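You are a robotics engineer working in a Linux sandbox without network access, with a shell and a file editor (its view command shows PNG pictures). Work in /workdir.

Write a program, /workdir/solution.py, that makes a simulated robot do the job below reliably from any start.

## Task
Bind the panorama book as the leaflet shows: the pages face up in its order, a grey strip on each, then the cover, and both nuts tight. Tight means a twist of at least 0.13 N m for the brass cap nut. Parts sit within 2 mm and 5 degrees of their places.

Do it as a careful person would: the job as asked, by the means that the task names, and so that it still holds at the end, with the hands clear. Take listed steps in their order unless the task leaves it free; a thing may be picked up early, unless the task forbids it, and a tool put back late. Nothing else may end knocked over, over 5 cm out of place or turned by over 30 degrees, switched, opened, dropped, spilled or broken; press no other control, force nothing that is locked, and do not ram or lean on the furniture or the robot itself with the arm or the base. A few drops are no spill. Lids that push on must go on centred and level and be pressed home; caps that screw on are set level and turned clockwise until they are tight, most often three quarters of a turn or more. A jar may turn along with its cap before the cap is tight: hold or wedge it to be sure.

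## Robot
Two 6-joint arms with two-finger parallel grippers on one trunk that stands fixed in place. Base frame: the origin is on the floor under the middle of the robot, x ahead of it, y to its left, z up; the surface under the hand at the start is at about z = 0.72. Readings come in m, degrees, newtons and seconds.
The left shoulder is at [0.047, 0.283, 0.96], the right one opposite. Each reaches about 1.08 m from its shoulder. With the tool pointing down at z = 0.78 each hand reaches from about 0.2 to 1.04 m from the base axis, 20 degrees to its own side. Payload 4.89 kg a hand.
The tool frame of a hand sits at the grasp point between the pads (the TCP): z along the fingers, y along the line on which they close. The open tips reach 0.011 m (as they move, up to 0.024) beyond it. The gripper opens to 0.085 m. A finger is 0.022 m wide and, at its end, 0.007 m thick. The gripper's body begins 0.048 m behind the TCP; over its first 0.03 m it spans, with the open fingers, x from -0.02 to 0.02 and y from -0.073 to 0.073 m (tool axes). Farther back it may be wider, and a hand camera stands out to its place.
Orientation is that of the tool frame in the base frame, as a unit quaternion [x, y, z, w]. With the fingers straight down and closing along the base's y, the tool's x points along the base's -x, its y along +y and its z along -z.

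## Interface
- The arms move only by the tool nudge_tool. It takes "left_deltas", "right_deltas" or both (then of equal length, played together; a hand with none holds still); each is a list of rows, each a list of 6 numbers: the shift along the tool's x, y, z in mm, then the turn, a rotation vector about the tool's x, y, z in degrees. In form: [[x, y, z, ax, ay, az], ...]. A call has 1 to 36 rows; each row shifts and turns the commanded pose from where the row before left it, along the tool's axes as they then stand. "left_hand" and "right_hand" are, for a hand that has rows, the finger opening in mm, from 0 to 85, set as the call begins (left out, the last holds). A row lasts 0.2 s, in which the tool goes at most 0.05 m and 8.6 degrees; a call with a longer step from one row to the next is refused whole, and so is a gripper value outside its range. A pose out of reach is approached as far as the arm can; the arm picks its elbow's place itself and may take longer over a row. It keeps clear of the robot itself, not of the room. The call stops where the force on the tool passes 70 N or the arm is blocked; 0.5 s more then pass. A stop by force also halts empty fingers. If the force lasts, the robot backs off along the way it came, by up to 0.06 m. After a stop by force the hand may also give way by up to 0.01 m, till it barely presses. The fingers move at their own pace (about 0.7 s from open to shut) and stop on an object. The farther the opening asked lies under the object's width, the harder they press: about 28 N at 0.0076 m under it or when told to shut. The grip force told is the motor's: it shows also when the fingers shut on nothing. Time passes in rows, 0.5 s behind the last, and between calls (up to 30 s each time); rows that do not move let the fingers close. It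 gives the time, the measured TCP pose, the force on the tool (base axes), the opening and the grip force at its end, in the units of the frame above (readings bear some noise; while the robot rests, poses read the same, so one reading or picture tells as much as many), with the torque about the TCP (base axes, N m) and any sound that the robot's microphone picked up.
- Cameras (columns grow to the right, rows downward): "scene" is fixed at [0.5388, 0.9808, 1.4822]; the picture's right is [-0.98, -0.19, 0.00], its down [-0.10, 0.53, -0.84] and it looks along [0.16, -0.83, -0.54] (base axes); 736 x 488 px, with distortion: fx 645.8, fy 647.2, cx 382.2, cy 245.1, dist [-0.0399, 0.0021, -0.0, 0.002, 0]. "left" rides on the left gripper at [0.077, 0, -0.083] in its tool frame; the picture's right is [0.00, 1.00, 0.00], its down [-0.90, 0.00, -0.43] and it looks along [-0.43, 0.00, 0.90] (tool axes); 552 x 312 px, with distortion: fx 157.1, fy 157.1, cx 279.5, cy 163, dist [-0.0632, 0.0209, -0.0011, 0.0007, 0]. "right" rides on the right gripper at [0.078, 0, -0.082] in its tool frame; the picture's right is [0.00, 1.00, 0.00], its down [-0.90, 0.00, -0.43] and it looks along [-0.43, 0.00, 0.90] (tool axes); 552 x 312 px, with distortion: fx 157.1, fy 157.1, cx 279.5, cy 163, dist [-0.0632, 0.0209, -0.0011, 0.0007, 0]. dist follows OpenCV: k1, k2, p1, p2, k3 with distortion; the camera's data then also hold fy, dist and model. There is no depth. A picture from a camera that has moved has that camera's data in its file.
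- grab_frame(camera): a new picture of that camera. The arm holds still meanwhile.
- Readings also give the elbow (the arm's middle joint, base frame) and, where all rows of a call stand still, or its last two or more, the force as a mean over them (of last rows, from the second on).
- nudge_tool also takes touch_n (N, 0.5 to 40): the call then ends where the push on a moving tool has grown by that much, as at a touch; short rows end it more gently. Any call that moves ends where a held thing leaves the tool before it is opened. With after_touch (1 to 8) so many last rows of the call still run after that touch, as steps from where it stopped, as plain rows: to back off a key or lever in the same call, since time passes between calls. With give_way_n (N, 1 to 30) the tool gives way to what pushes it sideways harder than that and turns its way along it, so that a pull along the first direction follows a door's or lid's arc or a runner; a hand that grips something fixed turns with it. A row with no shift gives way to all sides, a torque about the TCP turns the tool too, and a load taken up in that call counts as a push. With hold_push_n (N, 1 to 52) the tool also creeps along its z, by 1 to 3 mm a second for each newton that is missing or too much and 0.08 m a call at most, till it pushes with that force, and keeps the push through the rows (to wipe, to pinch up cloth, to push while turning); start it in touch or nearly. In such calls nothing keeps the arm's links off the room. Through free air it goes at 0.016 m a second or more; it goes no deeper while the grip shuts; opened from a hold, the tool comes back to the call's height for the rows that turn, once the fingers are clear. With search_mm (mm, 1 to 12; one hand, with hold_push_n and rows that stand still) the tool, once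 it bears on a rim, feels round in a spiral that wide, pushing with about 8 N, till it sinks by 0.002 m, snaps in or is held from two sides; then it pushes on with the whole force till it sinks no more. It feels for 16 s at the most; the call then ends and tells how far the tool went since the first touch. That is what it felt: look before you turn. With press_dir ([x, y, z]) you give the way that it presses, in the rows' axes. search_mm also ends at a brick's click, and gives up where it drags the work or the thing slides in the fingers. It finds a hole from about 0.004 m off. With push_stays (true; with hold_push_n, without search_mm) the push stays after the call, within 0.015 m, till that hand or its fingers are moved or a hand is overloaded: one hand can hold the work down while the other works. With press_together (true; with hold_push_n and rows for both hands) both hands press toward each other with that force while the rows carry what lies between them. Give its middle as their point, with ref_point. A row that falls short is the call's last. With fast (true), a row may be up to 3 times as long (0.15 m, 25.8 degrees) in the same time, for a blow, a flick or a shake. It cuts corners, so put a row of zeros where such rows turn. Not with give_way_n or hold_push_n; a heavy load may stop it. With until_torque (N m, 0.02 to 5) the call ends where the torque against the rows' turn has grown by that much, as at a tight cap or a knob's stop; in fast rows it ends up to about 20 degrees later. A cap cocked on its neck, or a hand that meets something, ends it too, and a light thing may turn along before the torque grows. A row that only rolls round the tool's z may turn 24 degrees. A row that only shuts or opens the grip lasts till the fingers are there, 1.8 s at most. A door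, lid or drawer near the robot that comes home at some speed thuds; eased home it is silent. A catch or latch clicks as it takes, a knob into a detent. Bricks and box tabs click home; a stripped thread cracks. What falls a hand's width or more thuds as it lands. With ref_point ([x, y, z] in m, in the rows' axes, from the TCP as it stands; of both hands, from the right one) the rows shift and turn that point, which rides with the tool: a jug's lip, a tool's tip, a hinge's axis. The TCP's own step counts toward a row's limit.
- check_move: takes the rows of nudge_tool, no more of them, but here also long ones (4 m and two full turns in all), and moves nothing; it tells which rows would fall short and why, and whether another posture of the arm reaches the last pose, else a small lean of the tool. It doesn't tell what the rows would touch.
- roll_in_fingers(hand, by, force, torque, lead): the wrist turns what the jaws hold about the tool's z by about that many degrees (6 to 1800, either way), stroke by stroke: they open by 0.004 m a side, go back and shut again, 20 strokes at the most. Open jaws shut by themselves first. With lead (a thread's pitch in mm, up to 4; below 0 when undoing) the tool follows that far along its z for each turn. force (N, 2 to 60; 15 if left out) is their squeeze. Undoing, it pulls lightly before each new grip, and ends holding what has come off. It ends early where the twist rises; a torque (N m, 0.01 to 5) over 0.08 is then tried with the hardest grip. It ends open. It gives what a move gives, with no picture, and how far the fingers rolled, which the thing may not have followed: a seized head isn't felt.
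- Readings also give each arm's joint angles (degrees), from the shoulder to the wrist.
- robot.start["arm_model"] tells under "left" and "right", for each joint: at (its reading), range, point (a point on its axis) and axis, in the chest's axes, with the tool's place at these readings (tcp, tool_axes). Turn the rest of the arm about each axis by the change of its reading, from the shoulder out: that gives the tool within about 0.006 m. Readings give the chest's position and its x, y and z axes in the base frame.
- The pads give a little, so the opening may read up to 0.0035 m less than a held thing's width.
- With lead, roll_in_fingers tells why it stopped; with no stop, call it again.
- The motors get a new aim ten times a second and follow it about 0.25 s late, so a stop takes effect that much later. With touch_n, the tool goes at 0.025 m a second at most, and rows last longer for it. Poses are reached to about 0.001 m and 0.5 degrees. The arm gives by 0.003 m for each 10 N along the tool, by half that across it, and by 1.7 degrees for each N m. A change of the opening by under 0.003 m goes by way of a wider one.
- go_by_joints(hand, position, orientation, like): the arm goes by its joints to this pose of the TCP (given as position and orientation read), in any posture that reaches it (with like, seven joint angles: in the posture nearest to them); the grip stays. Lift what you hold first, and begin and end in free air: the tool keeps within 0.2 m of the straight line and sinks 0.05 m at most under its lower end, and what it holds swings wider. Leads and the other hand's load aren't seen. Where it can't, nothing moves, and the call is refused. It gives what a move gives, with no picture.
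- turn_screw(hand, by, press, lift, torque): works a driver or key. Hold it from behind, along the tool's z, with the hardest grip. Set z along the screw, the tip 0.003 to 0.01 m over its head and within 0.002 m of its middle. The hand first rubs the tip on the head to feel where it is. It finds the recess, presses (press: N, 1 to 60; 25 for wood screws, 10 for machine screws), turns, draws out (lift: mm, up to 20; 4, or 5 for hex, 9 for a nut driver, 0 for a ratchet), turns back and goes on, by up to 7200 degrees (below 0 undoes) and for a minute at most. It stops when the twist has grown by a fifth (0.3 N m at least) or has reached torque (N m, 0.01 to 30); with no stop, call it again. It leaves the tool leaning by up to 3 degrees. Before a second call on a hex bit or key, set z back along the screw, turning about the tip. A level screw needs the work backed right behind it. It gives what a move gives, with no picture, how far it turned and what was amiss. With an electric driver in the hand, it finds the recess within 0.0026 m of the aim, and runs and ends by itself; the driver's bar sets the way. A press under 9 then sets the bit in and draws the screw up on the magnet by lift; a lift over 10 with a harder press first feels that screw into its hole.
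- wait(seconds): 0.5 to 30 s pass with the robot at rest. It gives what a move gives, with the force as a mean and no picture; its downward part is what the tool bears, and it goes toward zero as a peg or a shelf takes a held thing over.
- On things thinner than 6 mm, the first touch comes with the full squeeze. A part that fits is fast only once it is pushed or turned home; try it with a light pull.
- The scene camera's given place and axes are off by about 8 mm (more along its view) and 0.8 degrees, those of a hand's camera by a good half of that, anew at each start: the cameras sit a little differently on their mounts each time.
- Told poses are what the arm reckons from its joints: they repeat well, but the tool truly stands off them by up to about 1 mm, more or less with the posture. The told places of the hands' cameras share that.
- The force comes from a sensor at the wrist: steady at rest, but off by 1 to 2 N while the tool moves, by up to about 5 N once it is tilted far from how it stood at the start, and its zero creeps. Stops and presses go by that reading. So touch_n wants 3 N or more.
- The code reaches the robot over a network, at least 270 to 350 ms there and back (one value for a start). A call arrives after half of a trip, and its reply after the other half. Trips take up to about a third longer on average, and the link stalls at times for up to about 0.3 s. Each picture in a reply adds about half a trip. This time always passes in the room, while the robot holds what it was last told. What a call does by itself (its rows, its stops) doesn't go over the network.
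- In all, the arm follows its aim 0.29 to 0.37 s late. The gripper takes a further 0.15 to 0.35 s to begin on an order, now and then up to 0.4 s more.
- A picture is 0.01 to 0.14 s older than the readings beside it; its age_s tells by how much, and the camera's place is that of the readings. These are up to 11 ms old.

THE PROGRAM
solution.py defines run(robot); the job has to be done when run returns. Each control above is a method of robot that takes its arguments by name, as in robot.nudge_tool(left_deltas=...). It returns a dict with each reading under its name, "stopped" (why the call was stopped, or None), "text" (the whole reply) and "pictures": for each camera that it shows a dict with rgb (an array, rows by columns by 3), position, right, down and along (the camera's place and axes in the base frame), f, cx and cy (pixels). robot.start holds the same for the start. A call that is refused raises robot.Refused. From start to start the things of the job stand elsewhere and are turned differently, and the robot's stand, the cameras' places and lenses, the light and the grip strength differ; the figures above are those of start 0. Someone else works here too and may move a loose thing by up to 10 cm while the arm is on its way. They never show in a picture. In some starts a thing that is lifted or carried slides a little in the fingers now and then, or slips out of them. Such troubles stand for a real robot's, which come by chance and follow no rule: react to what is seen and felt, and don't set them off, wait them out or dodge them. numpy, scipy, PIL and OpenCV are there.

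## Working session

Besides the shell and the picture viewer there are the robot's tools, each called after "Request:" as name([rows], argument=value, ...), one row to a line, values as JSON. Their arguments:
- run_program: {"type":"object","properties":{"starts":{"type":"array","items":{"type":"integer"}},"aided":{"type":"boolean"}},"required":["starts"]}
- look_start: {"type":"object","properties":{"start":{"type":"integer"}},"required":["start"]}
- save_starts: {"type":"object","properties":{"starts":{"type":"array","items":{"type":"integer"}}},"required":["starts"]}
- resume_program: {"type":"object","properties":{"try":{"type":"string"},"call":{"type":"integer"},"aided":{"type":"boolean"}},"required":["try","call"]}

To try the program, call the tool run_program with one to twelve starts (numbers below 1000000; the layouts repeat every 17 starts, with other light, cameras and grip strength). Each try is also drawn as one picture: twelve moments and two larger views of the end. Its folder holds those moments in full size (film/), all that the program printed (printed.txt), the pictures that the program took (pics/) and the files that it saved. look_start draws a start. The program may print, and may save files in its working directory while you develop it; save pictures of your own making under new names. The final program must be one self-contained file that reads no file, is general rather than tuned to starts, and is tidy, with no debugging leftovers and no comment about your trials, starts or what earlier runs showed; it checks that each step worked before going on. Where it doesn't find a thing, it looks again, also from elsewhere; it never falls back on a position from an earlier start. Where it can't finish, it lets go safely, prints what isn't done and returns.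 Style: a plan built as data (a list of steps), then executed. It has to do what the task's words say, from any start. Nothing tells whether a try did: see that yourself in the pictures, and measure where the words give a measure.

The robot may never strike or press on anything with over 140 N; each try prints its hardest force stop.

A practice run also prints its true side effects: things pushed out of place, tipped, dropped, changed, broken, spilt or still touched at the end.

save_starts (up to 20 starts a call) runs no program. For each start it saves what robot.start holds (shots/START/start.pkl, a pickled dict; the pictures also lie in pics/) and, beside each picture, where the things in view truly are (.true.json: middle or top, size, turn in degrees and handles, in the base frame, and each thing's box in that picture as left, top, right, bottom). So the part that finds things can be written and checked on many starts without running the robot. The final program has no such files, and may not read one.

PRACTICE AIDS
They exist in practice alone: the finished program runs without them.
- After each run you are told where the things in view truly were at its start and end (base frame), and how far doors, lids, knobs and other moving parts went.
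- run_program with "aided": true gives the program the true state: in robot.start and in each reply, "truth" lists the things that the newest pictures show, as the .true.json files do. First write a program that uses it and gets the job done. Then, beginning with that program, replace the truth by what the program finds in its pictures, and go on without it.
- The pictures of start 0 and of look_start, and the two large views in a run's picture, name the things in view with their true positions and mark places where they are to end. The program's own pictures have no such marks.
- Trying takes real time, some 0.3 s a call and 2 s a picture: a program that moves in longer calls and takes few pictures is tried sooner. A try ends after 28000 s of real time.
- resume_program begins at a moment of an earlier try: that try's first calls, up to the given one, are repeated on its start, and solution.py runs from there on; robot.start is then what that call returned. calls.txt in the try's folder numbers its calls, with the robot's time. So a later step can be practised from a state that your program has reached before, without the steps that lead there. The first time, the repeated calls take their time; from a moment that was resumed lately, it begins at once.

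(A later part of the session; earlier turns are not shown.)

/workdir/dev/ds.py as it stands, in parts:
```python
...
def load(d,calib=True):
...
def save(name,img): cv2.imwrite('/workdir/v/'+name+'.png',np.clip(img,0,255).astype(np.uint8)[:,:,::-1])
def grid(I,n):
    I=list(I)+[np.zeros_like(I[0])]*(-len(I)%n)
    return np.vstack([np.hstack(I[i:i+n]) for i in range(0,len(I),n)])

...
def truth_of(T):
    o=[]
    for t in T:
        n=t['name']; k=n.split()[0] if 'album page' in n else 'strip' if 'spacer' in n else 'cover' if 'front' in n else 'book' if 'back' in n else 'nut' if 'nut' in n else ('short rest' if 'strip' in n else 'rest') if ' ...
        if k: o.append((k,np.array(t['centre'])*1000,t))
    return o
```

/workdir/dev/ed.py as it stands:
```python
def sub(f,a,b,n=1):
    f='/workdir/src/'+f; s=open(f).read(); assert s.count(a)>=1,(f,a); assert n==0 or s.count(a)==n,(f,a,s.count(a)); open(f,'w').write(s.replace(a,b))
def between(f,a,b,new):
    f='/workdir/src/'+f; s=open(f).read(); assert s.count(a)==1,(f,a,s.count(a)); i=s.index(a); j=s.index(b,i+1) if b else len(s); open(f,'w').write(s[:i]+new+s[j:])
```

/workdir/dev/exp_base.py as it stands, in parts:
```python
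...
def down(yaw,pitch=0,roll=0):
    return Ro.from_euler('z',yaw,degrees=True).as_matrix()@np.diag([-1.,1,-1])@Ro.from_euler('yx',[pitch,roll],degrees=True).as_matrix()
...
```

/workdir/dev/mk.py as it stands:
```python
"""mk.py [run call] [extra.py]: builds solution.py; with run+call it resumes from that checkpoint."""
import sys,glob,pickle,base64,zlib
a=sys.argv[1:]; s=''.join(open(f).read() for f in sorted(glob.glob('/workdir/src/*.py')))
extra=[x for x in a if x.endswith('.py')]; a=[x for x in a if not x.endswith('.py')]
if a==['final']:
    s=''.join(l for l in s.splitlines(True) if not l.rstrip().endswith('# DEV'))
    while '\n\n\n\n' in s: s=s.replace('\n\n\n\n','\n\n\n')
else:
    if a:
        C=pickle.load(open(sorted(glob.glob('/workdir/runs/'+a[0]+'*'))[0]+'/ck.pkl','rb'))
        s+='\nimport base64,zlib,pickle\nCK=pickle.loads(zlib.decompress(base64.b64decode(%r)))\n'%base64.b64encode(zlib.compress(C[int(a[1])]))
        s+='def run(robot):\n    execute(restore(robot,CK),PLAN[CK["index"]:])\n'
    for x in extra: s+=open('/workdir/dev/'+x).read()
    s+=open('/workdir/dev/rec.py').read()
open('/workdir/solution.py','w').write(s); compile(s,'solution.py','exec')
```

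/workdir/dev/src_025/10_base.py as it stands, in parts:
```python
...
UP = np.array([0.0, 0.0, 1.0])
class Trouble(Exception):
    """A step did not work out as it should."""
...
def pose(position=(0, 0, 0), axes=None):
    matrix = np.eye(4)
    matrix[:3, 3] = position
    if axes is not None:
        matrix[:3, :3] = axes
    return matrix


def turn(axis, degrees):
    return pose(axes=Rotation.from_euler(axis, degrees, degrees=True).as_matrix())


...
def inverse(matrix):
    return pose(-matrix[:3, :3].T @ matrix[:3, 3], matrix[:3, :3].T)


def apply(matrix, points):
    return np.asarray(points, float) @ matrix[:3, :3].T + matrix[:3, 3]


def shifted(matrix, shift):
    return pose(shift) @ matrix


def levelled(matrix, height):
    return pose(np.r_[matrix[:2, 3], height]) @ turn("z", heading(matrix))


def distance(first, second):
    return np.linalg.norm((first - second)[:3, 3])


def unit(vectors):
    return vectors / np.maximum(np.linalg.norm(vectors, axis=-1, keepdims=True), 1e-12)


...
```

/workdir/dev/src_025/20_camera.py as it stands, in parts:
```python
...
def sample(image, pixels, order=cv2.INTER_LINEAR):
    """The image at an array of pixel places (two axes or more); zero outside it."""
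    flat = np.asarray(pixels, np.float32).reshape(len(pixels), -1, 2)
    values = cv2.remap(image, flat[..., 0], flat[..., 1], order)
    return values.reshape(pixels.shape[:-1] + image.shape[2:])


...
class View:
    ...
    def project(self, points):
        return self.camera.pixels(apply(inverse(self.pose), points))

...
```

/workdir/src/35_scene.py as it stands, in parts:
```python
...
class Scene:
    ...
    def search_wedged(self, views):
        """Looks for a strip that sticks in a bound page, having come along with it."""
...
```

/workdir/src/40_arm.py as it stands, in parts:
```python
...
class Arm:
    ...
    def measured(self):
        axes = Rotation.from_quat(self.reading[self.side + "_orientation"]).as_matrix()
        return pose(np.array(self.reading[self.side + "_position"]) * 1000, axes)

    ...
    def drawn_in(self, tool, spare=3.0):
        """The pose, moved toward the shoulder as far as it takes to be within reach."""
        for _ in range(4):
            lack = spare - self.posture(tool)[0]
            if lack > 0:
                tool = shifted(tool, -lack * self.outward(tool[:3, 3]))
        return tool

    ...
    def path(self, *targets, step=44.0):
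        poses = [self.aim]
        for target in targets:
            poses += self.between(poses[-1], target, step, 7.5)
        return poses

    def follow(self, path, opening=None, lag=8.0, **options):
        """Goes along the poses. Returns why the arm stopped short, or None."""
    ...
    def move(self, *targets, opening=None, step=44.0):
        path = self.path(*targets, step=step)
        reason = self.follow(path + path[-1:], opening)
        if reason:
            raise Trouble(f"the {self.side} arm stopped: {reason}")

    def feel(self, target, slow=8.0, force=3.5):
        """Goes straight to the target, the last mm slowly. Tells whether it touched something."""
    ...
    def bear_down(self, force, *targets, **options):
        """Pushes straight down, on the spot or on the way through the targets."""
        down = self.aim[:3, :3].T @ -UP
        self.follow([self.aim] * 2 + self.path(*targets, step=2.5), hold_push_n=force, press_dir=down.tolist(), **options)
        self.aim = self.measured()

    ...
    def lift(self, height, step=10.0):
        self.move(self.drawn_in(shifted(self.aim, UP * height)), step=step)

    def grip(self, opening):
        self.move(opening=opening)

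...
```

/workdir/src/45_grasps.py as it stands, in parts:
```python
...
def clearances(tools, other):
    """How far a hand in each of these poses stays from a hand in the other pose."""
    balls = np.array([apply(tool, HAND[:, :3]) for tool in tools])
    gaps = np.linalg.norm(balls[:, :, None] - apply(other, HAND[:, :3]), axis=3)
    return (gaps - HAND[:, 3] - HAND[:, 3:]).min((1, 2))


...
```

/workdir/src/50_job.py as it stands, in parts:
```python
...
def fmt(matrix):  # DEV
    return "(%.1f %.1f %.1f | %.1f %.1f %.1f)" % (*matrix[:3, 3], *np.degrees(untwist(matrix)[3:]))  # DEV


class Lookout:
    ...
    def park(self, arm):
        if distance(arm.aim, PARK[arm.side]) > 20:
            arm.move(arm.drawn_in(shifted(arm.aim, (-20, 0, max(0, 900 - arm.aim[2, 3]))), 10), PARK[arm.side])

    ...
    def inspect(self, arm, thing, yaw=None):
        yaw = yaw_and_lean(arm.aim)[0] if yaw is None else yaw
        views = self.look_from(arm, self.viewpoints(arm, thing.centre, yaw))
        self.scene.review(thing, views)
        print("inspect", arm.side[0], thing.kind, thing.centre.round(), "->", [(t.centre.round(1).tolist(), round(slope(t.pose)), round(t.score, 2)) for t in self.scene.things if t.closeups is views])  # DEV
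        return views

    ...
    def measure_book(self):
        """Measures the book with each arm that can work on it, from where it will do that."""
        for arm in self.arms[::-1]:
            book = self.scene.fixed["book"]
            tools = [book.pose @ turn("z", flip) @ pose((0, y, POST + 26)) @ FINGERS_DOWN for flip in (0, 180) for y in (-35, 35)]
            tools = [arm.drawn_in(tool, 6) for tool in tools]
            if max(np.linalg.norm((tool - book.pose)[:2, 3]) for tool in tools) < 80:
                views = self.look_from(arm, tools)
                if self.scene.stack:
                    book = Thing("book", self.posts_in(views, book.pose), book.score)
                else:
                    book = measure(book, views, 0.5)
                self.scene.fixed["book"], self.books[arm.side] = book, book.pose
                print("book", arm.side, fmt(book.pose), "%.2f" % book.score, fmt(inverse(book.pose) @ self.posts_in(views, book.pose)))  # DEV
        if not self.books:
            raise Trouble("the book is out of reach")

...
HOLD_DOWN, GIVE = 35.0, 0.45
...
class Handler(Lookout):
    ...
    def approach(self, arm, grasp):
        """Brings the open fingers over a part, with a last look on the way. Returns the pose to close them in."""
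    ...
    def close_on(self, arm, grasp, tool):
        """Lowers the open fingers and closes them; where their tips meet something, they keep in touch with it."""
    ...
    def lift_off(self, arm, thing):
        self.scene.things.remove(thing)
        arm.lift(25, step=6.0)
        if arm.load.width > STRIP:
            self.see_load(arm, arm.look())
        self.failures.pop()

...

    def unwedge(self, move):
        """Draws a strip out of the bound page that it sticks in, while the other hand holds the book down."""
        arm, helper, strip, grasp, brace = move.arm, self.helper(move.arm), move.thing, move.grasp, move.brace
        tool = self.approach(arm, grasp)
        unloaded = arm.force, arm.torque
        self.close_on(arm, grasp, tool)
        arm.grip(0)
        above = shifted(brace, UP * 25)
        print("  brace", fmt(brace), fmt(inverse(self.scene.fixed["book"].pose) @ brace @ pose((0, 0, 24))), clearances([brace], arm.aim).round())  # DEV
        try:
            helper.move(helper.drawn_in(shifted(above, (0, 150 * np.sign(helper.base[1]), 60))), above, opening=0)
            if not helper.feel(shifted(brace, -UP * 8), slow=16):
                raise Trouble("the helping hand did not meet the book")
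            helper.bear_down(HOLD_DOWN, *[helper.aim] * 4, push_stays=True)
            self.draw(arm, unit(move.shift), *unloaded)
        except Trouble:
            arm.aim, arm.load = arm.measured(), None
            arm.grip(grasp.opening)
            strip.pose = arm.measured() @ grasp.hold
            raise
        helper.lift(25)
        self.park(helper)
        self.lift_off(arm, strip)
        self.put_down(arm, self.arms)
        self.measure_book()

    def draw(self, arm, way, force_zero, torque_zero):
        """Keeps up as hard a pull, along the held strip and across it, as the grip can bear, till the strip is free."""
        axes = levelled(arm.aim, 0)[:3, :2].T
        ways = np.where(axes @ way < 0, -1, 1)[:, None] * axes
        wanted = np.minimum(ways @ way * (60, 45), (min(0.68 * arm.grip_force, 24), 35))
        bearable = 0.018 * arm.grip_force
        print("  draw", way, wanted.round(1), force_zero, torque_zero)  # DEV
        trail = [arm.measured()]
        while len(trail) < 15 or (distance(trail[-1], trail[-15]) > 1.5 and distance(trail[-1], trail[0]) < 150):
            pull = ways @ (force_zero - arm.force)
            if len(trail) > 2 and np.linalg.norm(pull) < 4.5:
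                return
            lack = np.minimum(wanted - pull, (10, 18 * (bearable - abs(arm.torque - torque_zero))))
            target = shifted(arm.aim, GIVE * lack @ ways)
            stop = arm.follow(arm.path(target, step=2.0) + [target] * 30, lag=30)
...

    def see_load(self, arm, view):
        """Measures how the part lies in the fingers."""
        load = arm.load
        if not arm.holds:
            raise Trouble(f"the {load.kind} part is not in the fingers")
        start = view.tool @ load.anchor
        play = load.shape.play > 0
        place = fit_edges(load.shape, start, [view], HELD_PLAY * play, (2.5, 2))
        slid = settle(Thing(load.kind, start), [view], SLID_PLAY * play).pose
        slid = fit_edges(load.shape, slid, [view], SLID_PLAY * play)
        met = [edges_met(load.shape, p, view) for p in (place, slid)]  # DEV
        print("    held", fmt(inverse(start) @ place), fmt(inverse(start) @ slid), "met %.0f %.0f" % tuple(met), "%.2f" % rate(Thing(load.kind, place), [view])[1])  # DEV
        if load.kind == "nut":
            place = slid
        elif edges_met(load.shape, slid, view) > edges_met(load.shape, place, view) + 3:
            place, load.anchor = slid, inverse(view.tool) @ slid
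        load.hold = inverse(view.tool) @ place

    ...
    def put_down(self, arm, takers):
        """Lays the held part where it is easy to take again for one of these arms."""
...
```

```bash
cd /workdir; cat runs/026*/out.txt | grep -v "home" | cut -c1-200 | head -120
```

```text
[4]    wedged? red 0.29 0.35 0.48 [828. -75. 744.] True
[4]    wedged? yellow 0.39 0.60 0.45 [827. -77. 749.] False
[4]    wedged? green 0.37 0.62 0.47 [827. -78. 754.] True
[4] == step thread strip
[4]   moves [('str', -77, 'r', 'g', 4.2), ('str', -77, 'l', 'g', 4.5)]
[9]    wedged? yellow 0.34 0.42 0.45 [825. -75. 749.] True
[9]    wedged? green 0.32 0.58 0.48 [827. -77. 754.] True
[9] inspect r strip [827. -78. 754.] -> [([827.1, -76.7, 754.0], 0, 0.58)]
[9]   moves [('str', -76, 'r', 'g', 3.2), ('str', -76, 'l', 'g', 4.5)]
[9] pick strip right (827.1 -76.7 752.3 | 0.0 0.0 134.0) 0.58 cost 4.2 w 16/26 True (-66.8 0.0 25.3 | 0.0 -16.0 -0.0)
[11]   last look (2.1 0.3 0.0 | 0.0 0.0 -0.2) 1.00 0.41
[14]   no touch (-0.6 -0.5 0.8 | -0.1 -0.1 0.2) growth 0.5
[15]   grip 15.9 21.4 (-0.5 -0.5 1.0 | 0.0 -0.4 0.1) [ 0.2 -1.5  0.8]
[16]   brace (829.0 -46.4 781.5 | 114.7 114.7 5.0) (0.0 -4.0 17.5 | 0.0 168.6 22.2) [36.]
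[19]   draw [-0.27 -0.96  0.  ] [15. 35.] [ 0.5 -1.5 -0.1] -0.05
[20]     2 [4.8 7.1] -0.18 [ 0.2 -2.1 -0.4] 15.9 [-4.8, -0.8, 33.7] None
[21]     3 [13.1  8.6] -0.25 [ 0.3 -3.1 -0.5] 15.9 [-3.8, -1.9, 33.4] None
[22]     4 [12.4 11.2] -0.33 [ 0.1 -4.3 -0.4] 16.5 [-3.4, -2.5, 33.5] None
[23]     5 [15.8 10.2] -0.33 [ 0.  -4.9 -0.7] 16.5 [-2.7, -2.3, 33.4] None
[24]     6 [12.6 12. ] -0.41 [-0.2 -5.7 -0.6] 16.5 [-3.0, -2.7, 32.9] None
[25]     7 [13.7 10.1] -0.40 [-0.1 -6.3 -0.4] 16.5 [-2.4, -2.5, 33.0] None
[28]     10 [13.9 10.5] -0.39 [ 0.5 -7.7 -0.6] 16.5 [-3.6, -1.7, 34.5] None
[33]     15 [15.9  7. ] -0.37 [  1.5 -10.2  -0.6] 16.5 [-3.0, -2.2, 34.0] None
[38]     20 [14.   9.4] -0.38 [  2.1 -12.5  -0.8] 16.5 [-3.3, -2.1, 33.8] None
[43]     25 [15.4  7. ] -0.34 [  2.9 -14.7  -0.9] 16.5 [-2.6, -2.6, 33.6] None
[48]     30 [15.1  7.6] -0.34 [  4.  -17.3  -0.8] 16.5 [-2.7, -2.3, 33.3] None
[53]     35 [15.   6.4] -0.37 [  4.2 -19.6  -1. ] 16.5 [-2.2, -2.6, 34.1] None
[58]     40 [12.6  4.9] -0.35 [  4.9 -21.9  -1.5] 16.5 [-2.4, -2.6, 33.1] None
[63]     45 [13.2  5.9] -0.37 [  6.  -24.3  -1.4] 16.5 [-2.7, -2.8, 34.0] None
[68]     50 [14.3  8.6] -0.38 [  6.7 -26.5  -0.9] 16.5 [-2.6, -2.7, 33.6] None
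[73]     55 [14.6  6.2] -0.34 [  6.3 -28.7  -1.1] 16.5 [-2.6, -2.4, 33.7] None
[78]     60 [14.5  6.7] -0.34 [  6.7 -30.9  -1.2] 16.5 [-2.5, -2.7, 34.0] None
[83]     65 [14.2  7.3] -0.42 [  6.5 -33.5  -1.4] 16.5 [-2.3, -2.4, 34.0] None
[88]     70 [14.1  6.4] -0.35 [  6.6 -35.5  -1.2] 16.5 [-2.4, -2.6, 33.6] None
[93]     75 [14.1  6.7] -0.35 [  6.3 -37.8  -1.5] 16.5 [-2.2, -2.6, 34.1] None
[98]     80 [13.8  6.5] -0.36 [  6.5 -40.2  -1.9] 16.5 [-2.9, -2.4, 34.4] None
[103]     85 [13.8  4.7] -0.36 [  6.7 -42.4  -1.7] 16.5 [-2.6, -2.4, 34.3] None
[108]     90 [13.5  4.6] -0.35 [  7.4 -44.6  -2.3] 16.5 [-2.8, -2.3, 33.7] None
[113]     95 [14.5  5.9] -0.33 [  7.  -47.3  -2.5] 16.5 [-2.7, -2.5, 34.0] None
[118]     100 [15.3  4.3] -0.34 [  6.6 -49.8  -2.5] 16.5 [-2.7, -2.6, 33.8] None
[123]     105 [14.3  5.2] -0.42 [  6.5 -52.8  -2.9] 16.5 [-3.0, -2.4, 34.2] None
[128]     110 [14.7  4.3] -0.33 [  6.7 -54.4  -2.7] 16.5 [-2.8, -2.4, 34.0] None
[133]     115 [13.8  5.5] -0.37 [  6.6 -56.8  -2.9] 16.5 [-2.5, -2.1, 34.0] None
[138]     120 [13.7  5.1] -0.32 [  6.8 -59.   -2.8] 16.5 [-2.7, -2.1, 34.5] None
[143]     125 [14.3  5.2] -0.35 [  6.3 -61.5  -3.1] 16.8 [-2.9, -2.1, 34.8] None
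[148]     130 [15.4  5.5] -0.26 [  5.3 -68.   -1.6] 16.5 [-3.0, -2.8, 34.0] None
[151] TROUBLE the strip does not come out of the page
[153]   moves [('str', 57, 'l', 'g', -1.1), ('str', 57, 'r', 'g', -1.1), ('str', -150, 'r', 'g', 0.3), ('str', -150, 'l', 'g', 1.3)]
[158] inspect l strip [666.  55. 727.] -> [([665.8, 54.6, 727.2], 10, 0.89)]
[158]   moves [('str', 54, 'l', 'g', -1.1), ('str', 80, 'l', 'g', 0.0), ('str', 54, 'r', 'g', 0.0), ('str', 80, 'r', 'g', 0.2)]
[158] pick strip left (665.8 54.3 725.5 | -3.1 14.5 160.9) 0.89 cost 0.3 w 16/26 True (-13.3 0.0 25.4 | -12.6 -0.0 179.6)
[160]   last look (-0.0 -0.0 0.0 | 0.0 -0.0 -0.1) 1.00 0.89
[162]   touch (0.1 0.2 1.9 | -0.1 -0.0 -0.1) growth 0.5
[163]   press (0.1 0.3 2.1 | -0.0 -0.0 0.0) [-0.4 -0.3  4. ]
[164]   grip 15.9 22.0 (-0.7 -0.6 0.5 | 0.1 -0.2 0.1) [ 0.6 -2.4  4.2]
[166]     held (-0.2 -0.0 0.3 | 0.2 -0.1 0.0) (-0.3 -0.0 0.3 | 0.4 -0.2 0.0) met 42 42 0.80
[168]     held (-0.2 -0.1 0.2 | 0.2 -0.1 0.1) (-0.2 -0.2 0.0 | -0.4 0.1 0.1) met 41 40 0.77
[170]     held (-0.2 -0.1 0.3 | 0.3 -0.1 0.1) (-0.3 -0.2 0.5 | 0.1 -0.4 0.1) met 35 35 0.79
[172]     held (-0.1 -0.1 0.0 | 0.1 0.2 0.0) (-0.0 -0.2 -0.6 | -1.7 0.8 0.1) met 40 41 0.77
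[174]     held (-0.3 -0.1 0.4 | 0.2 -0.1 0.1) (-0.3 -0.2 0.5 | -0.3 -0.2 0.1) met 40 39 0.79
[174]   down False [[-0.4, 0.1, -8.0], [-0.3, 0.1, -7.8]] [ 0.2 -1.5 -0.7]
[175]   seated False 23.8 (0.5 -0.5 -23.9 | -0.2 -0.3 0.0) [ 0.2 -1.1 -0.4]
[181]   seat [0.6 0.2 1. ] 0.82
[181]    wedged? red 0.35 0.46 0.07 [ 832. -139.  744.] True
[181]    wedged? yellow 0.47 0.66 0.05 [ 830. -139.  749.] True
[181]    wedged? green 0.47 0.80 0.07 [ 831. -137.  754.] True
[181] The book is bound.
```

```bash
cd /workdir/dev; python3 rl.py calls 026 140 156 | cut -c1-250; python3 rl.py truth 026 9 158 181;  python3 rl.py full 026 11 158 179 181
```

```text
140 nudge r 31 [ 0.2  0.2 -0.1  0.   0.   0. ] {} t1346.9 [ 877.9 -182.7  774. ] w16.5 g23 [-5.1, 12.2, -1.4] 
141 nudge r 31 [ 0.5  0.5 -0.2  0.   0.   0. ] {} t1354.2 [ 878.2 -183.1  773.7] w16.5 g22 [-6.2, 12.8, -1.0] 
142 nudge r 31 [ 0.   0.6 -0.   0.   0.   0. ] {} t1361.4 [ 877.6 -183.7  773.6] w16.8 g23 [-5.7, 13.1, -0.8] 
143 nudge r 31 [ 0.1  0.1 -0.   0.   0.   0. ] {} t1368.6 [ 877.7 -184.1  773.6] w16.8 g24 [-5.7, 12.4, -0.8] 
144 nudge r 31 [ 0.3  0.4 -0.1  0.   0.   0. ] {} t1375.7 [ 878.  -184.7  773.5] w16.8 g22 [-5.3, 11.7, -0.8] 
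145 nudge r 31 [ 0.6  0.7 -0.2  0.   0.   0. ] {} t1382.9 [ 878.5 -187.2  775.4] w16.5 g22 [-4.4, 9.1, -0.9] 
146 nudge r 32 [ 1.7  1.4 -0.5  0.   0.   0. ] {} t1390.3 [ 878.  -188.   775.2] w16.5 g22 [-5.8, 10.9, -0.5] 
147 nudge r 31 [ 0.7  1.4 -0.2  0.   0.   0. ] {} t1397.5 [ 877.5 -189.4  775. ] w16.5 g23 [-6.6, 12.6, -0.3] 
148 nudge r 31 [-0.   1.4  0.   0.   0.   0. ] {} t1404.7 [ 876.7 -190.6  775.1] w16.5 g23 [-6.2, 13.4, -0.6] 
149 nudge r 31 [-0.2  1.1  0.   0.   0.   0. ] {} t1411.9 [ 876.1 -191.5  774.8] w16.8 g23 [-5.6, 12.0, -0.9] 
150 nudge r 31 [ 0.5  1.2 -0.1  0.   0.   0. ] {} t1414.8 [ 878.3 -198.7  777.8] w0.0 g28 [-0.3, -1.5, -0.8] stopped in row 11 (right hand): the held thing left the tool
151 nudge r 1 [0. 0. 0. 0. 0. 0.] {'right_hand': 26.0} t1417.4 [ 878.7 -199.1  777.5] w26.1 g0 [-0.5, -1.1, -0.4] 
152 nudge r 5 [ -8.3  -0.1 -28.8   0.    0.    0. ] {} t1419.4 [ 879.1 -198.7  807. ] w26.1 g0 [-0.4, -1.6, -1.8] 
153 nudge l 5 [ -5.    8.2 -28.4   0.    0.    0. ] {} t1421.4 [828.4 -46.7 789. ] w0.0 g19 [0.8, -1.0, -2.0] 
154 nudge r 22 [ 341.7  185.5 -210.    11.6    5.1  133.7] {} t1429.3 [ 500.8 -600.4 1021.3] w26.1 g0 [0.3, -0.9, -0.4] 
155 nudge l 13 [ 91.4 -88.5 -40.6   6.   15.9 -70.3] {'left_hand': 85.0} t1432.9 [690.2 -11.2 807.1] w84.7 g0 [0.7, -0.6, -1.6] 
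156 look left
9 [('red', 840, -50, 744, -90, 0), ('strip', 666, 56, 728, -18, 13), ('yello', 840, -50, 749, -90, 0), ('strip', 827, -77, 755, 134, 1), ('green', 840, -50, 755, -90, 0), ('strip', 589, 82, 722, 78, 0), ('purpl', 724, 275, 732, -174, 20), ('strip', 860, -50, 750, 90, 0), ('cover', 665, -355, 737, 79, 6), ('nut', 920, -115, 726, -41, 0), ('nut', 898, -4, 726, 76, 0), ('book', 840, -50, 757, -90, 0)]
158 [('red', 840, -50, 744, -90, 0), ('strip', 666, 56, 728, -18, 13), ('yello', 840, -51, 749, -89, 0), ('strip', 831, -136, 754, 128, 1), ('green', 839, -51, 755, -89, 0), ('strip', 860, -50, 745, 90, 0), ('blue', 903, -306, 733, 75, 20), ('strip', 589, 82, 722, 78, 0), ('purpl', 724, 275, 732, -174, 20), ('strip', 860, -51, 750, 91, 0), ('cover', 665, -355, 737, 79, 6), ('nut', 920, -115, 726, -41, 0), ('nut', 898, -4, 726, 76, 0), ('book', 839, -50, 757, -90, 0)]
181 [('red', 840, -50, 744, -90, 0), ('strip', 860, -51, 756, 90, 0), ('yello', 840, -51, 749, -90, 0), ('strip', 831, -136, 753, 129, 5), ('green', 840, -51, 755, -89, 0), ('strip', 860, -50, 745, 90, 0), ('blue', 903, -306, 733, 75, 20), ('strip', 589, 82, 722, 78, 0), ('purpl', 724, 275, 732, -174, 20), ('strip', 860, -51, 750, 90, 0), ('cover', 665, -355, 737, 79, 6), ('nut', 920, -115, 726, -41, 0), ('nut', 898, -4, 726, 76, 0), ('book', 840, -50, 757, -90, 0)]
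```

View /workdir/v/a.png

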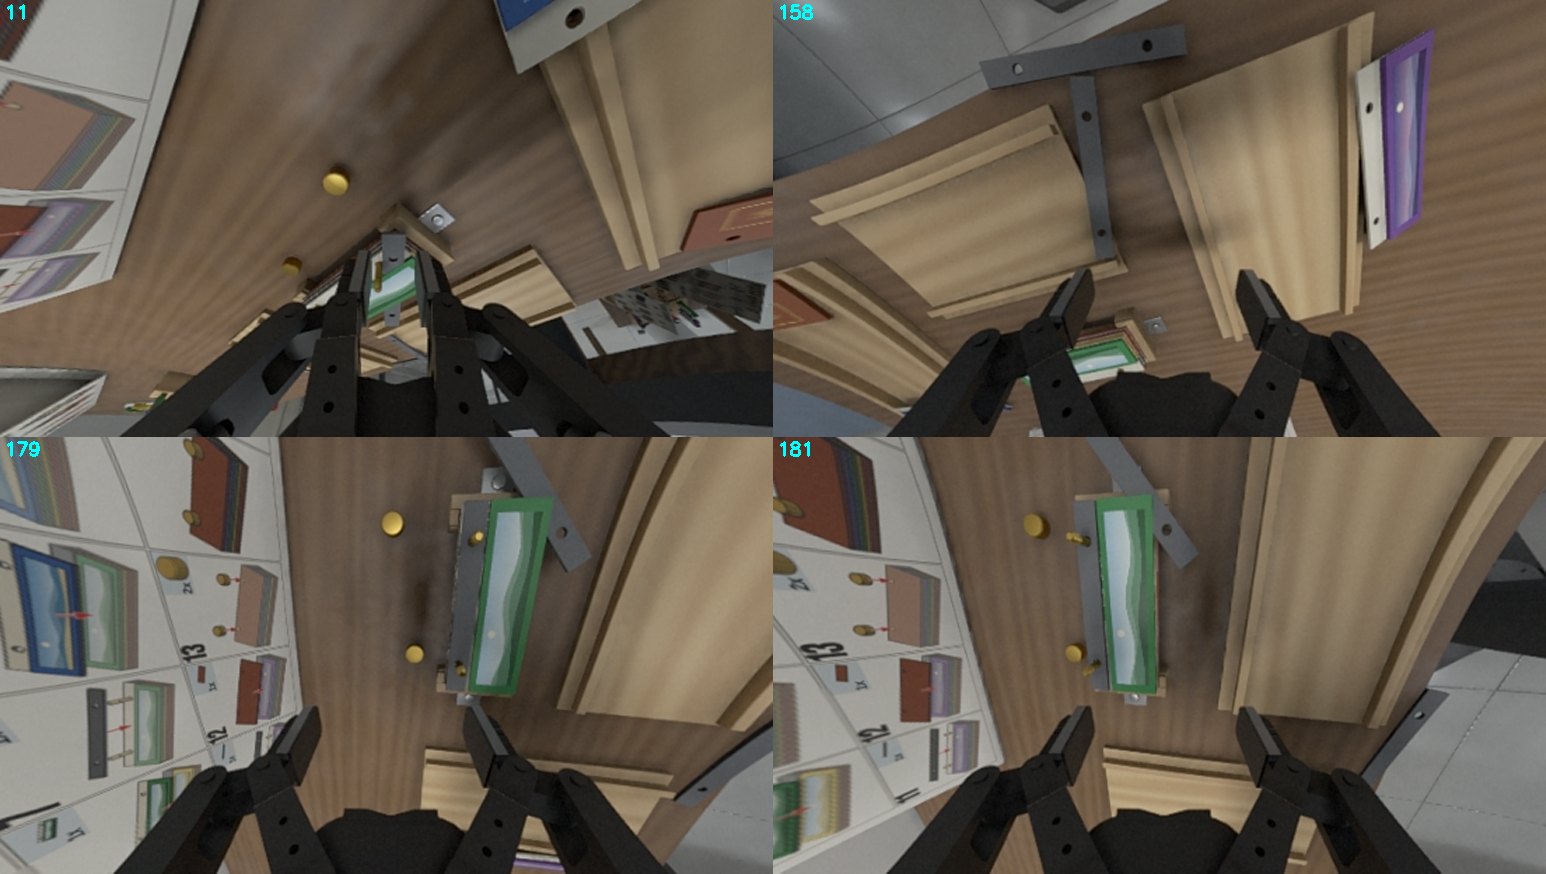

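```bash
cd /workdir; for d in runs/019* runs/013*; do echo $d $(tail -1 $d/printed.txt) $(tail -1 $d/calls.txt | cut -c1-60) $(stat -c %y $d/out.txt $d/film.png| cut -c12-19); done; tail -3 runs/026*/calls.txt | cut -c1-200
```

```text
runs/019_start34 real 1179 cpu 137 616 1348.4 s nudge_tool 21:35:58 00:00:00
runs/019_start35 real 1801 cpu 141 760 1692.3 s nudge_tool 21:46:23 00:00:00
runs/019_start37 real 1717 cpu 113 743 1642.0 s nudge_tool 21:44:59 00:00:00
runs/019_start38 real 1531 cpu 76 585 1305.2 s nudge_tool 21:41:29 00:00:00
runs/019_start40 real 1274 cpu 129 840 1683.9 s nudge_tool 21:37:12 00:00:00
runs/019_start41 real 1060 cpu 105 576 1241.0 s nudge_tool 21:33:35 00:00:00
runs/019_start42 real 320 cpu 37 159 365.3 s nudge_tool 21:21:18 00:00:00
runs/019_start43 real 1435 cpu 129 557 1275.3 s nudge_tool 21:40:18 00:00:00
runs/013_start11 real 941 cpu 113 585 1227.5 s nudge_tool 20:04:22 00:00:00
runs/013_start2 real 605 cpu 65 378 767.7 s grab_frame 19:58:50 00:00:00
runs/013_start3 real 827 cpu 70 502 962.1 s nudge_tool 20:02:28 00:00:00
runs/013_start6 real 823 cpu 93 509 1102.2 s nudge_tool 20:02:25 00:00:00
381 1476.1 s grab_frame
382 1478.4 s nudge_tool
383 1478.8 s grab_frame
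```

```bash
cd /workdir/dev; python3 - <<'E'
from ed import *
between('50_job.py','    def unwedge(','    def see_load(','''    def unwedge(self, move):
        """Draws a strip out of the bound page that it sticks in, or part of the way, while the other hand holds the book down."""
        arm, helper, strip, free = move.arm, self.helper(move.arm), move.thing, False
        tool = self.approach(arm, move.grasp)
        unloaded = arm.force, arm.torque
        self.close_on(arm, move.grasp, tool)
        try:
            arm.grip(0)
            self.hold_book(helper, move.brace)
            free = self.draw(arm, unit(move.shift), *unloaded)
        finally:
            strip.pose = arm.measured() @ arm.load.hold
            if not free:
                arm.load = None
                arm.follow(arm.path(arm.measured(), step=3.0), lag=30)
                arm.grip(move.grasp.opening)
                arm.lift(25)
        helper.lift(25)
        self.park(helper)
        if free:
            self.lift_off(arm, strip)
            self.put_down(arm, self.arms)
            self.measure_book()
        else:
            self.inspect(arm, strip)

    def hold_book(self, arm, brace):
        above = shifted(brace, UP * 25)
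        print("  brace", fmt(brace), fmt(inverse(self.scene.fixed["book"].pose) @ brace @ pose((0, 0, 24))), clearances([brace], self.helper(arm).aim).round())  # DEV
        arm.move(arm.drawn_in(shifted(above, (0, 150 * np.sign(arm.base[1]), 60))), above, opening=0)
        if not arm.feel(shifted(brace, -UP * 8), slow=16):
            raise Trouble("the helping hand did not meet the book")
        arm.bear_down(HOLD_DOWN, *[arm.aim] * 4, push_stays=True)

    def draw(self, arm, way, force_zero, torque_zero):
        """Keeps up as hard a pull, along the held strip and across it, as the grip can bear. Tells whether it came free."""
        axes = levelled(arm.aim, 0)[:3, :2].T
        ways = np.where(axes @ way < 0, -1, 1)[:, None] * axes
        wanted = np.minimum(ways @ way * (60, 45), (min(0.68 * arm.grip_force, 24), 35))
        bearable, turned, trail = 0.013 * arm.grip_force, 0.0, [arm.measured()]
        print("  draw", way, wanted.round(1), force_zero, torque_zero)  # DEV
        while len(trail) < 15 or (distance(trail[-1], trail[-15]) > 1.5 and distance(trail[-1], trail[0]) < 120):
            pull, torque = ways @ (force_zero - arm.force), arm.torque - torque_zero
            if len(trail) > 3 and np.linalg.norm(pull) < 4.5:
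                return True
            lack = np.minimum(wanted - pull, (10, 25 * (bearable - abs(torque))))
            yielding = np.clip(turned + 8 * torque, -12, 12) - turned
            turned += yielding
            target = pose(arm.aim[:3, 3] + GIVE * lack @ ways, turn("z", yielding)[:3, :3] @ arm.aim[:3, :3])
            ways = apply(turn("z", yielding), ways)
            stop = arm.follow(arm.path(target, step=2.0) + [target] * 30, lag=30)
            trail.append(arm.measured())
            if len(trail) < 14 or len(trail) % 5 == 0: print("   ", len(trail), (ways @ (force_zero - arm.force)).round(1), "%.2f %.1f" % (arm.torque - torque_zero, turned), (trail[-1] - trail[0])[:3, 3].round(1), "%.1f" % arm.opening, arm.reading[self.helper(arm).side + "_wrist_force"], stop)  # DEV
            if stop or not arm.holds:
                break
        return False

''')
sub('50_job.py','''                self.scene.fixed["book"], self.books[arm.side] = book, book.pose
''','''                self.scene.fixed["book"], self.books[arm.side] = book, book.pose
                self.scene.search_wedged(views)
''')
E
python3 mk.py; cat lg.sh; ./lg.sh 019_start40 | grep -n "step\|TROUBLE\|survey\|pick\|drag\|put down" | cut -c1-260 | tail -50
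```

```text
#!/bin/bash
# lg.sh RUN [from to]: brief or full log
d=$(ls -d /workdir/runs/$1* | head -1)
if [ -z "$2" ]; then grep -E 'TROUBLE|drag |put down|pick |Stop|bound|Error|search|survey' $d/out.txt | sed -E 's/\| [-0-9. ]+\)/)/g; s/\.[0-9]+//g' | cut -c1-${W:-105}
else awk -F'[][]' -v a=$2 -v b=$3 '$2>=a && $2<=b' $d/out.txt | cut -c1-${W:-190}; fi
1:[0] == step survey
2:[34] survey [('cov', 624, -265, 1), ('blu', 809, -334, 0), ('pur', 660, 29, 0), ('yel', 734, -283, 0), ('
3:[84] survey [('cov', 624, -265, 1), ('blu', 809, -334, 0), ('pur', 660, 29, 0), ('yel', 734, -283, 0), ('
4:[88] pick red left (866 280 731 ) 0 cost 1 w 38/48 True (-0 -10 22 )
5:[115] pick strip right (706 -148 736 ) 0 cost 0 w 16/26 False (-0 -0 22 )
6:[146] pick yellow right (734 -283 736 ) 0 cost 0 w 56/66 False (-0 -0 18 )
7:[176] pick strip left (867 112 724 ) 0 cost 0 w 16/26 True (1 -0 24 )
8:[219] pick green left (693 271 731 ) 0 cost 0 w 56/66 True (-2 1 19 )
9:[228] put down green (712 197 737 ) roll -7 raised 0
10:[237] pick green left (712 198 736 ) 0 cost 0 w 56/66 False (-0 0 18 )
11:[270] pick strip left (660 144 735 ) 0 cost 0 w 16/26 True (1 0 25 )
12:[291] TROUBLE the left arm stopped: fell short
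13:[292] put down strip (705 -48 737 ) roll -6 raised 0
14:[302] pick strip right (706 -50 736 ) 0 cost 0 w 16/26 False (0 -0 22 )
15:[327] pick blue right (809 -334 736 ) 0 cost 0 w 56/66 True (12 0 19 )
16:[382] survey [('pur', 660, 29, 0), ('cov', 625, -265, 1), ('str', 621, -100, 0), ('nut', 900, -1, 0), ('n
17:[387] drag strip right (621 -101 720 ) [-20.  -0.   0.] (0 3 27 )
18:[398] pick strip right (608 -101 720 ) 0 cost 0 w 16/22 True (5 0 24 )
19:[406] TROUBLE the fingers missed the strip part
20:[411] pick strip right (608 -100 720 ) 0 cost 0 w 16/22 True (-10 0 24 )
21:[419] TROUBLE the fingers missed the strip part
22:[424] pick strip right (608 -101 720 ) 0 cost 1 w 16/22 True (20 -0 24 )
23:[432] TROUBLE the fingers missed the strip part
24:[437] pick strip right (609 -100 720 ) 0 cost 3 w 16/19 True (-25 -0 24 )
25:[447] TROUBLE the fingers missed the strip part
26:[452] pick strip right (610 -101 720 ) 0 cost 3 w 16/19 True (33 -0 25 )
27:[487] pick purple left (659 29 735 ) 0 cost 0 w 56/66 False (-15 0 18 )
28:[542] survey [('cov', 625, -265, 1), ('nut', 900, -1, 0), ('nut', 931, 54, 0), ('nut', 815, -97, 0), ('sh
29:[542] TROUBLE found no strip part that can be taken
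30:[576] survey [('cov', 625, -265, 1), ('str', 783, -58, 0), ('nut', 900, -1, 0), ('nut', 931, 54, 0), ('nu
31:[581] pick cover right (624 -265 736 ) 1 cost 0 w 56/66 False (-0 0 18 )
32:[589] put down cover (658 -283 737 ) roll -1 raised 0
33:[598] TROUBLE found no strip part that can be taken
34:[632] survey [('cov', 659, -284, 1), ('nut', 900, -1, 0), ('nut', 931, 54, 0), ('nut', 815, -97, 0), ('re
35:[632] TROUBLE found no strip part that can be taken
36:[666] survey [('cov', 659, -284, 1), ('nut', 900, -1, 0), ('nut', 931, 54, 0), ('nut', 815, -97, 0), ('re
37:[666] TROUBLE found no strip part that can be taken
38:[700] survey [('cov', 659, -284, 1), ('str', 783, -58, 0), ('nut', 900, -1, 0), ('nut', 931, 54, 0), ('nu
39:[700] pick cover right (658 -283 736 ) 1 cost 0 w 56/66 False (0 -0 18 )
40:[709] put down cover (658 -283 737 ) roll -0 raised 0
41:[718] TROUBLE found no strip part that can be taken
42:[752] survey [('cov', 659, -283, 1), ('nut', 900, -1, 0), ('nut', 931, 54, 0), ('nut', 815, -97, 0), ('re
43:[752] TROUBLE found no strip part that can be taken
44:[786] survey [('cov', 659, -283, 1), ('nut', 900, -1, 0), ('nut', 931, 54, 0), ('nut', 815, -97, 0), ('re
45:[786] TROUBLE found no strip part that can be taken
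46:[820] survey [('cov', 659, -283, 1), ('str', 783, -58, 0), ('nut', 900, -1, 0), ('nut', 931, 54, 0), ('nu
47:[820] pick cover right (658 -283 736 ) 1 cost 0 w 56/66 False (0 -0 18 )
48:[829] put down cover (658 -283 737 ) roll -0 raised 0
49:[838] TROUBLE found no strip part that can be taken
```

```bash
cd /workdir/dev; cat t12.py; python3 - <<'E'
from ds import *
for s in (5,6,13):
    V,cams,T,_=load(s,False); seen=[]
    print(s)
    for k,c,t in truth_of(T):
        if any(np.linalg.norm(c-y)<3 for y in seen): continue
        seen.append(c); print('  ',k,c.round(),t['yaw'],t['tilt'],t['foot_top_z'])
E
```

```text
from ds import *
def compare(s,things,T,tol=4):
    tr=truth_of(T); used=set(); msg=[]
    for k,c,t in tr:
        if k=='leaflet': c=apply(pose(c)@turn('z',t['yaw']),(0,-96,-133))
        cand=[x for x in things if x.kind.split()[-1]==k.split()[-1] and id(x) not in used]
        ctr=lambda x:x.centre if k not in HIDING else x.pose[:3,3]+(0,0,17*(k=='book'))
        x=min(cand,key=lambda x:np.linalg.norm(ctr(x)-c),default=None)
        if x is None or np.linalg.norm(ctr(x)-c)>50: msg.append('MISS %s %s'%(k,c[:2])); continue
        used.add(id(x)); e=ctr(x)-c; dy=wrap(heading(x.pose)-t['yaw']); tl=min(t['tilt'],180-t['tilt'])
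        if x.shape.half_turn: dy=wrap(2*dy)/2
        if k=='nut': dy=0
        if k=='leaflet': e=e*(0.4,0.2,0)
        if np.linalg.norm(e)>tol or abs(dy)>4 or abs(slope(x.pose)-tl)>9 or x.kind!=k: msg.append('%s%s e%s dy%.0f t%d/%.0f s%.2f'%(x.kind,c[:2],e.round(),dy,tl,slope(x.pose),x.score))
    msg+=['EXTRA %s %s %.2f'%(x.kind,x.centre.round(),x.score) for x in things if id(x) not in used]
    return msg
if __name__=='__main__':
  OUT={}
  for s in map(int,sys.argv[1:]) if sys.argv[1:] else range(17):
    V,cams,T,_=load(s); sv=[v for h in V for v in V[h] if v.tag=='survey']; t0=time.time()
    sc=Scene(sv); t1=time.time(); sc.update(sv)
    print(s,'%.1f %.1f'%(t1-t0,time.time()-t1),'; '.join(compare(s,sc.things+list(sc.fixed.values()),T)))
    pickle.dump(([(t.kind,t.pose,t.score) for t in sc.things+list(sc.fixed.values())],None),open('cache/scene%d.pkl'%s,'wb'))
5
   red [915.  92. 740.] 109.0 0 [0.737, 0.743]
   strip [1007.  -69.  722.] 80.0 0 [0.72, 0.723]
   yellow [ 805. -435.  740.] -90.0 0 [0.737, 0.742]
   strip [ 663. -222.  722.] 89.0 0 [0.72, 0.723]
   green [703. -57. 740.] -61.0 0 [0.737, 0.742]
   strip [ 645. -148.  726.] -122.0 17 [0.711, 0.741]
   blue [ 950. -356.  735.] -127.0 10 [0.72, 0.75]
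   strip [ 769. -252.  736.] 15.0 5 [0.728, 0.744]
   purple [805.  35. 740.] -90.0 0 [0.737, 0.742]
   strip [ 797. -159.  735.] 90.0 44 [0.728, 0.742]
   cover [ 717. -435.  739.] -90.0 0 [0.737, 0.741]
   nut [866. -72. 726.] -148.0 0 [0.72, 0.731]
   nut [ 939. -270.  726.] 51.0 0 [0.72, 0.731]
   rest [805.  35. 728.] -90.0 0 [0.72, 0.737]
   short rest [ 748. -200.  728.] 0.0 0 [0.72, 0.737]
   rest [ 805. -435.  728.] -90.0 0 [0.72, 0.737]
   book [ 890. -200.  757.] -90.0 0 [0.736, 0.779]
   leaflet [1149. -200.  853.] -90.0 0 [0.72, 0.985]
6
   red [867. 280. 734.] -92.0 25 [0.72, 0.749]
   strip [660. 144. 738.] -140.0 10 [0.728, 0.747]
   yellow [ 733. -282.  740.] -91.0 0 [0.737, 0.742]
   strip [867. 111. 726.] -14.0 8 [0.72, 0.732]
   green [693. 272. 735.] 180.0 20 [0.72, 0.749]
   strip [ 621. -100.  722.] 91.0 0 [0.72, 0.723]
   blue [ 809. -332.  739.] -90.0 7 [0.728, 0.75]
   strip [781. -56. 728.] 91.0 59 [0.72, 0.736]
   purple [660.  29. 739.] 176.0 6 [0.728, 0.749]
   strip [ 705. -147.  739.] 1.0 0 [0.737, 0.74]
   cover [ 623. -264.  739.] -65.0 0 [0.737, 0.741]
   nut [933.  53. 726.] -52.0 0 [0.72, 0.731]
   nut [902.  -3. 726.] 28.0 0 [0.72, 0.731]
   rest [737. 199. 728.] -85.0 0 [0.72, 0.737]
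   rest [ 733. -282.  728.] -91.0 0 [0.72, 0.737]
   short rest [704. -53. 728.] 1.0 0 [0.72, 0.737]
   book [840. -50. 757.] -90.0 0 [0.736, 0.779]
   leaflet [1130.    1.  853.] -99.0 0 [0.72, 0.985]
13
   red [680. -16. 742.] 60.0 6 [0.735, 0.749]
   strip [640.  24. 737.] 167.0 6 [0.728, 0.746]
   yellow [ 697. -165.  740.] -169.0 0 [0.737, 0.742]
   strip [631. -62. 738.] 33.0 7 [0.728, 0.748]
   green [872.  93. 737.] -18.0 5 [0.729, 0.744]
   strip [920.   4. 728.] 106.0 5 [0.72, 0.737]
   blue [ 871. -244.  732.] -95.0 19 [0.72, 0.745]
   strip [ 679. -120.  739.] 3.0 0 [0.737, 0.74]
   purple [698. 214. 737.] -149.0 6 [0.728, 0.746]
   strip [ 718. -445.  730.] -137.0 13 [0.716, 0.743]
   cover [ 656. -319.  737.] 21.0 14 [0.728, 0.747]
   nut [995. 124. 726.] 89.0 0 [0.72, 0.731]
   nut [ 941. -113.  726.] 12.0 0 [0.72, 0.731]
   rest [ 748. -339.  728.] -72.0 0 [0.72, 0.737]
   rest [755. 185. 728.] -90.0 0 [0.72, 0.737]
   short rest [678. -73. 728.] 2.0 0 [0.72, 0.737]
   leaflet [1119. -154.  853.] -77.0 0 [0.72, 0.985]
   book [840. -50. 757.] -90.0 0 [0.736, 0.779]
```

```bash
cd /workdir/dev; cat > t28.py <<'E'
from ds import *
# t28.py layout x y : the survey views nearest to a place
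s,x,y=map(int,sys.argv[1:4]); V,cams,T,_=load(s); sv=[v for h in V for v in V[h]]
P=np.array([x,y,730.]); I=[]
for v in sorted(sv,key=lambda v:np.linalg.norm(v.pose[:3,3]-P)/max(0.05,sample(v.clear,v.project(P[None])[None])[0,0]))[:6]:
    p=v.project(P[None])[0]; M=np.float32([[3.5,0,250-3.5*p[0]],[0,3.5,200-3.5*p[1]]])
    im=cv2.warpAffine(v.rgb,M,(500,400),flags=cv2.INTER_CUBIC).clip(0,255); im=(255*(im/255.)**0.75).astype(np.uint8); cv2.putText(im,'%s %s %s'%(v.side[0],v.tag,v.pose[:3,3].round()),(4,18),0,0.5,(0,255,255),1); I.append(im)
save(sys.argv[4] if len(sys.argv)>4 else 'a',grid(I,3))
E
python3 t28.py 6 781 -56 a; python3 t28.py 5 797 -159 b
```

```text
(no output)
```

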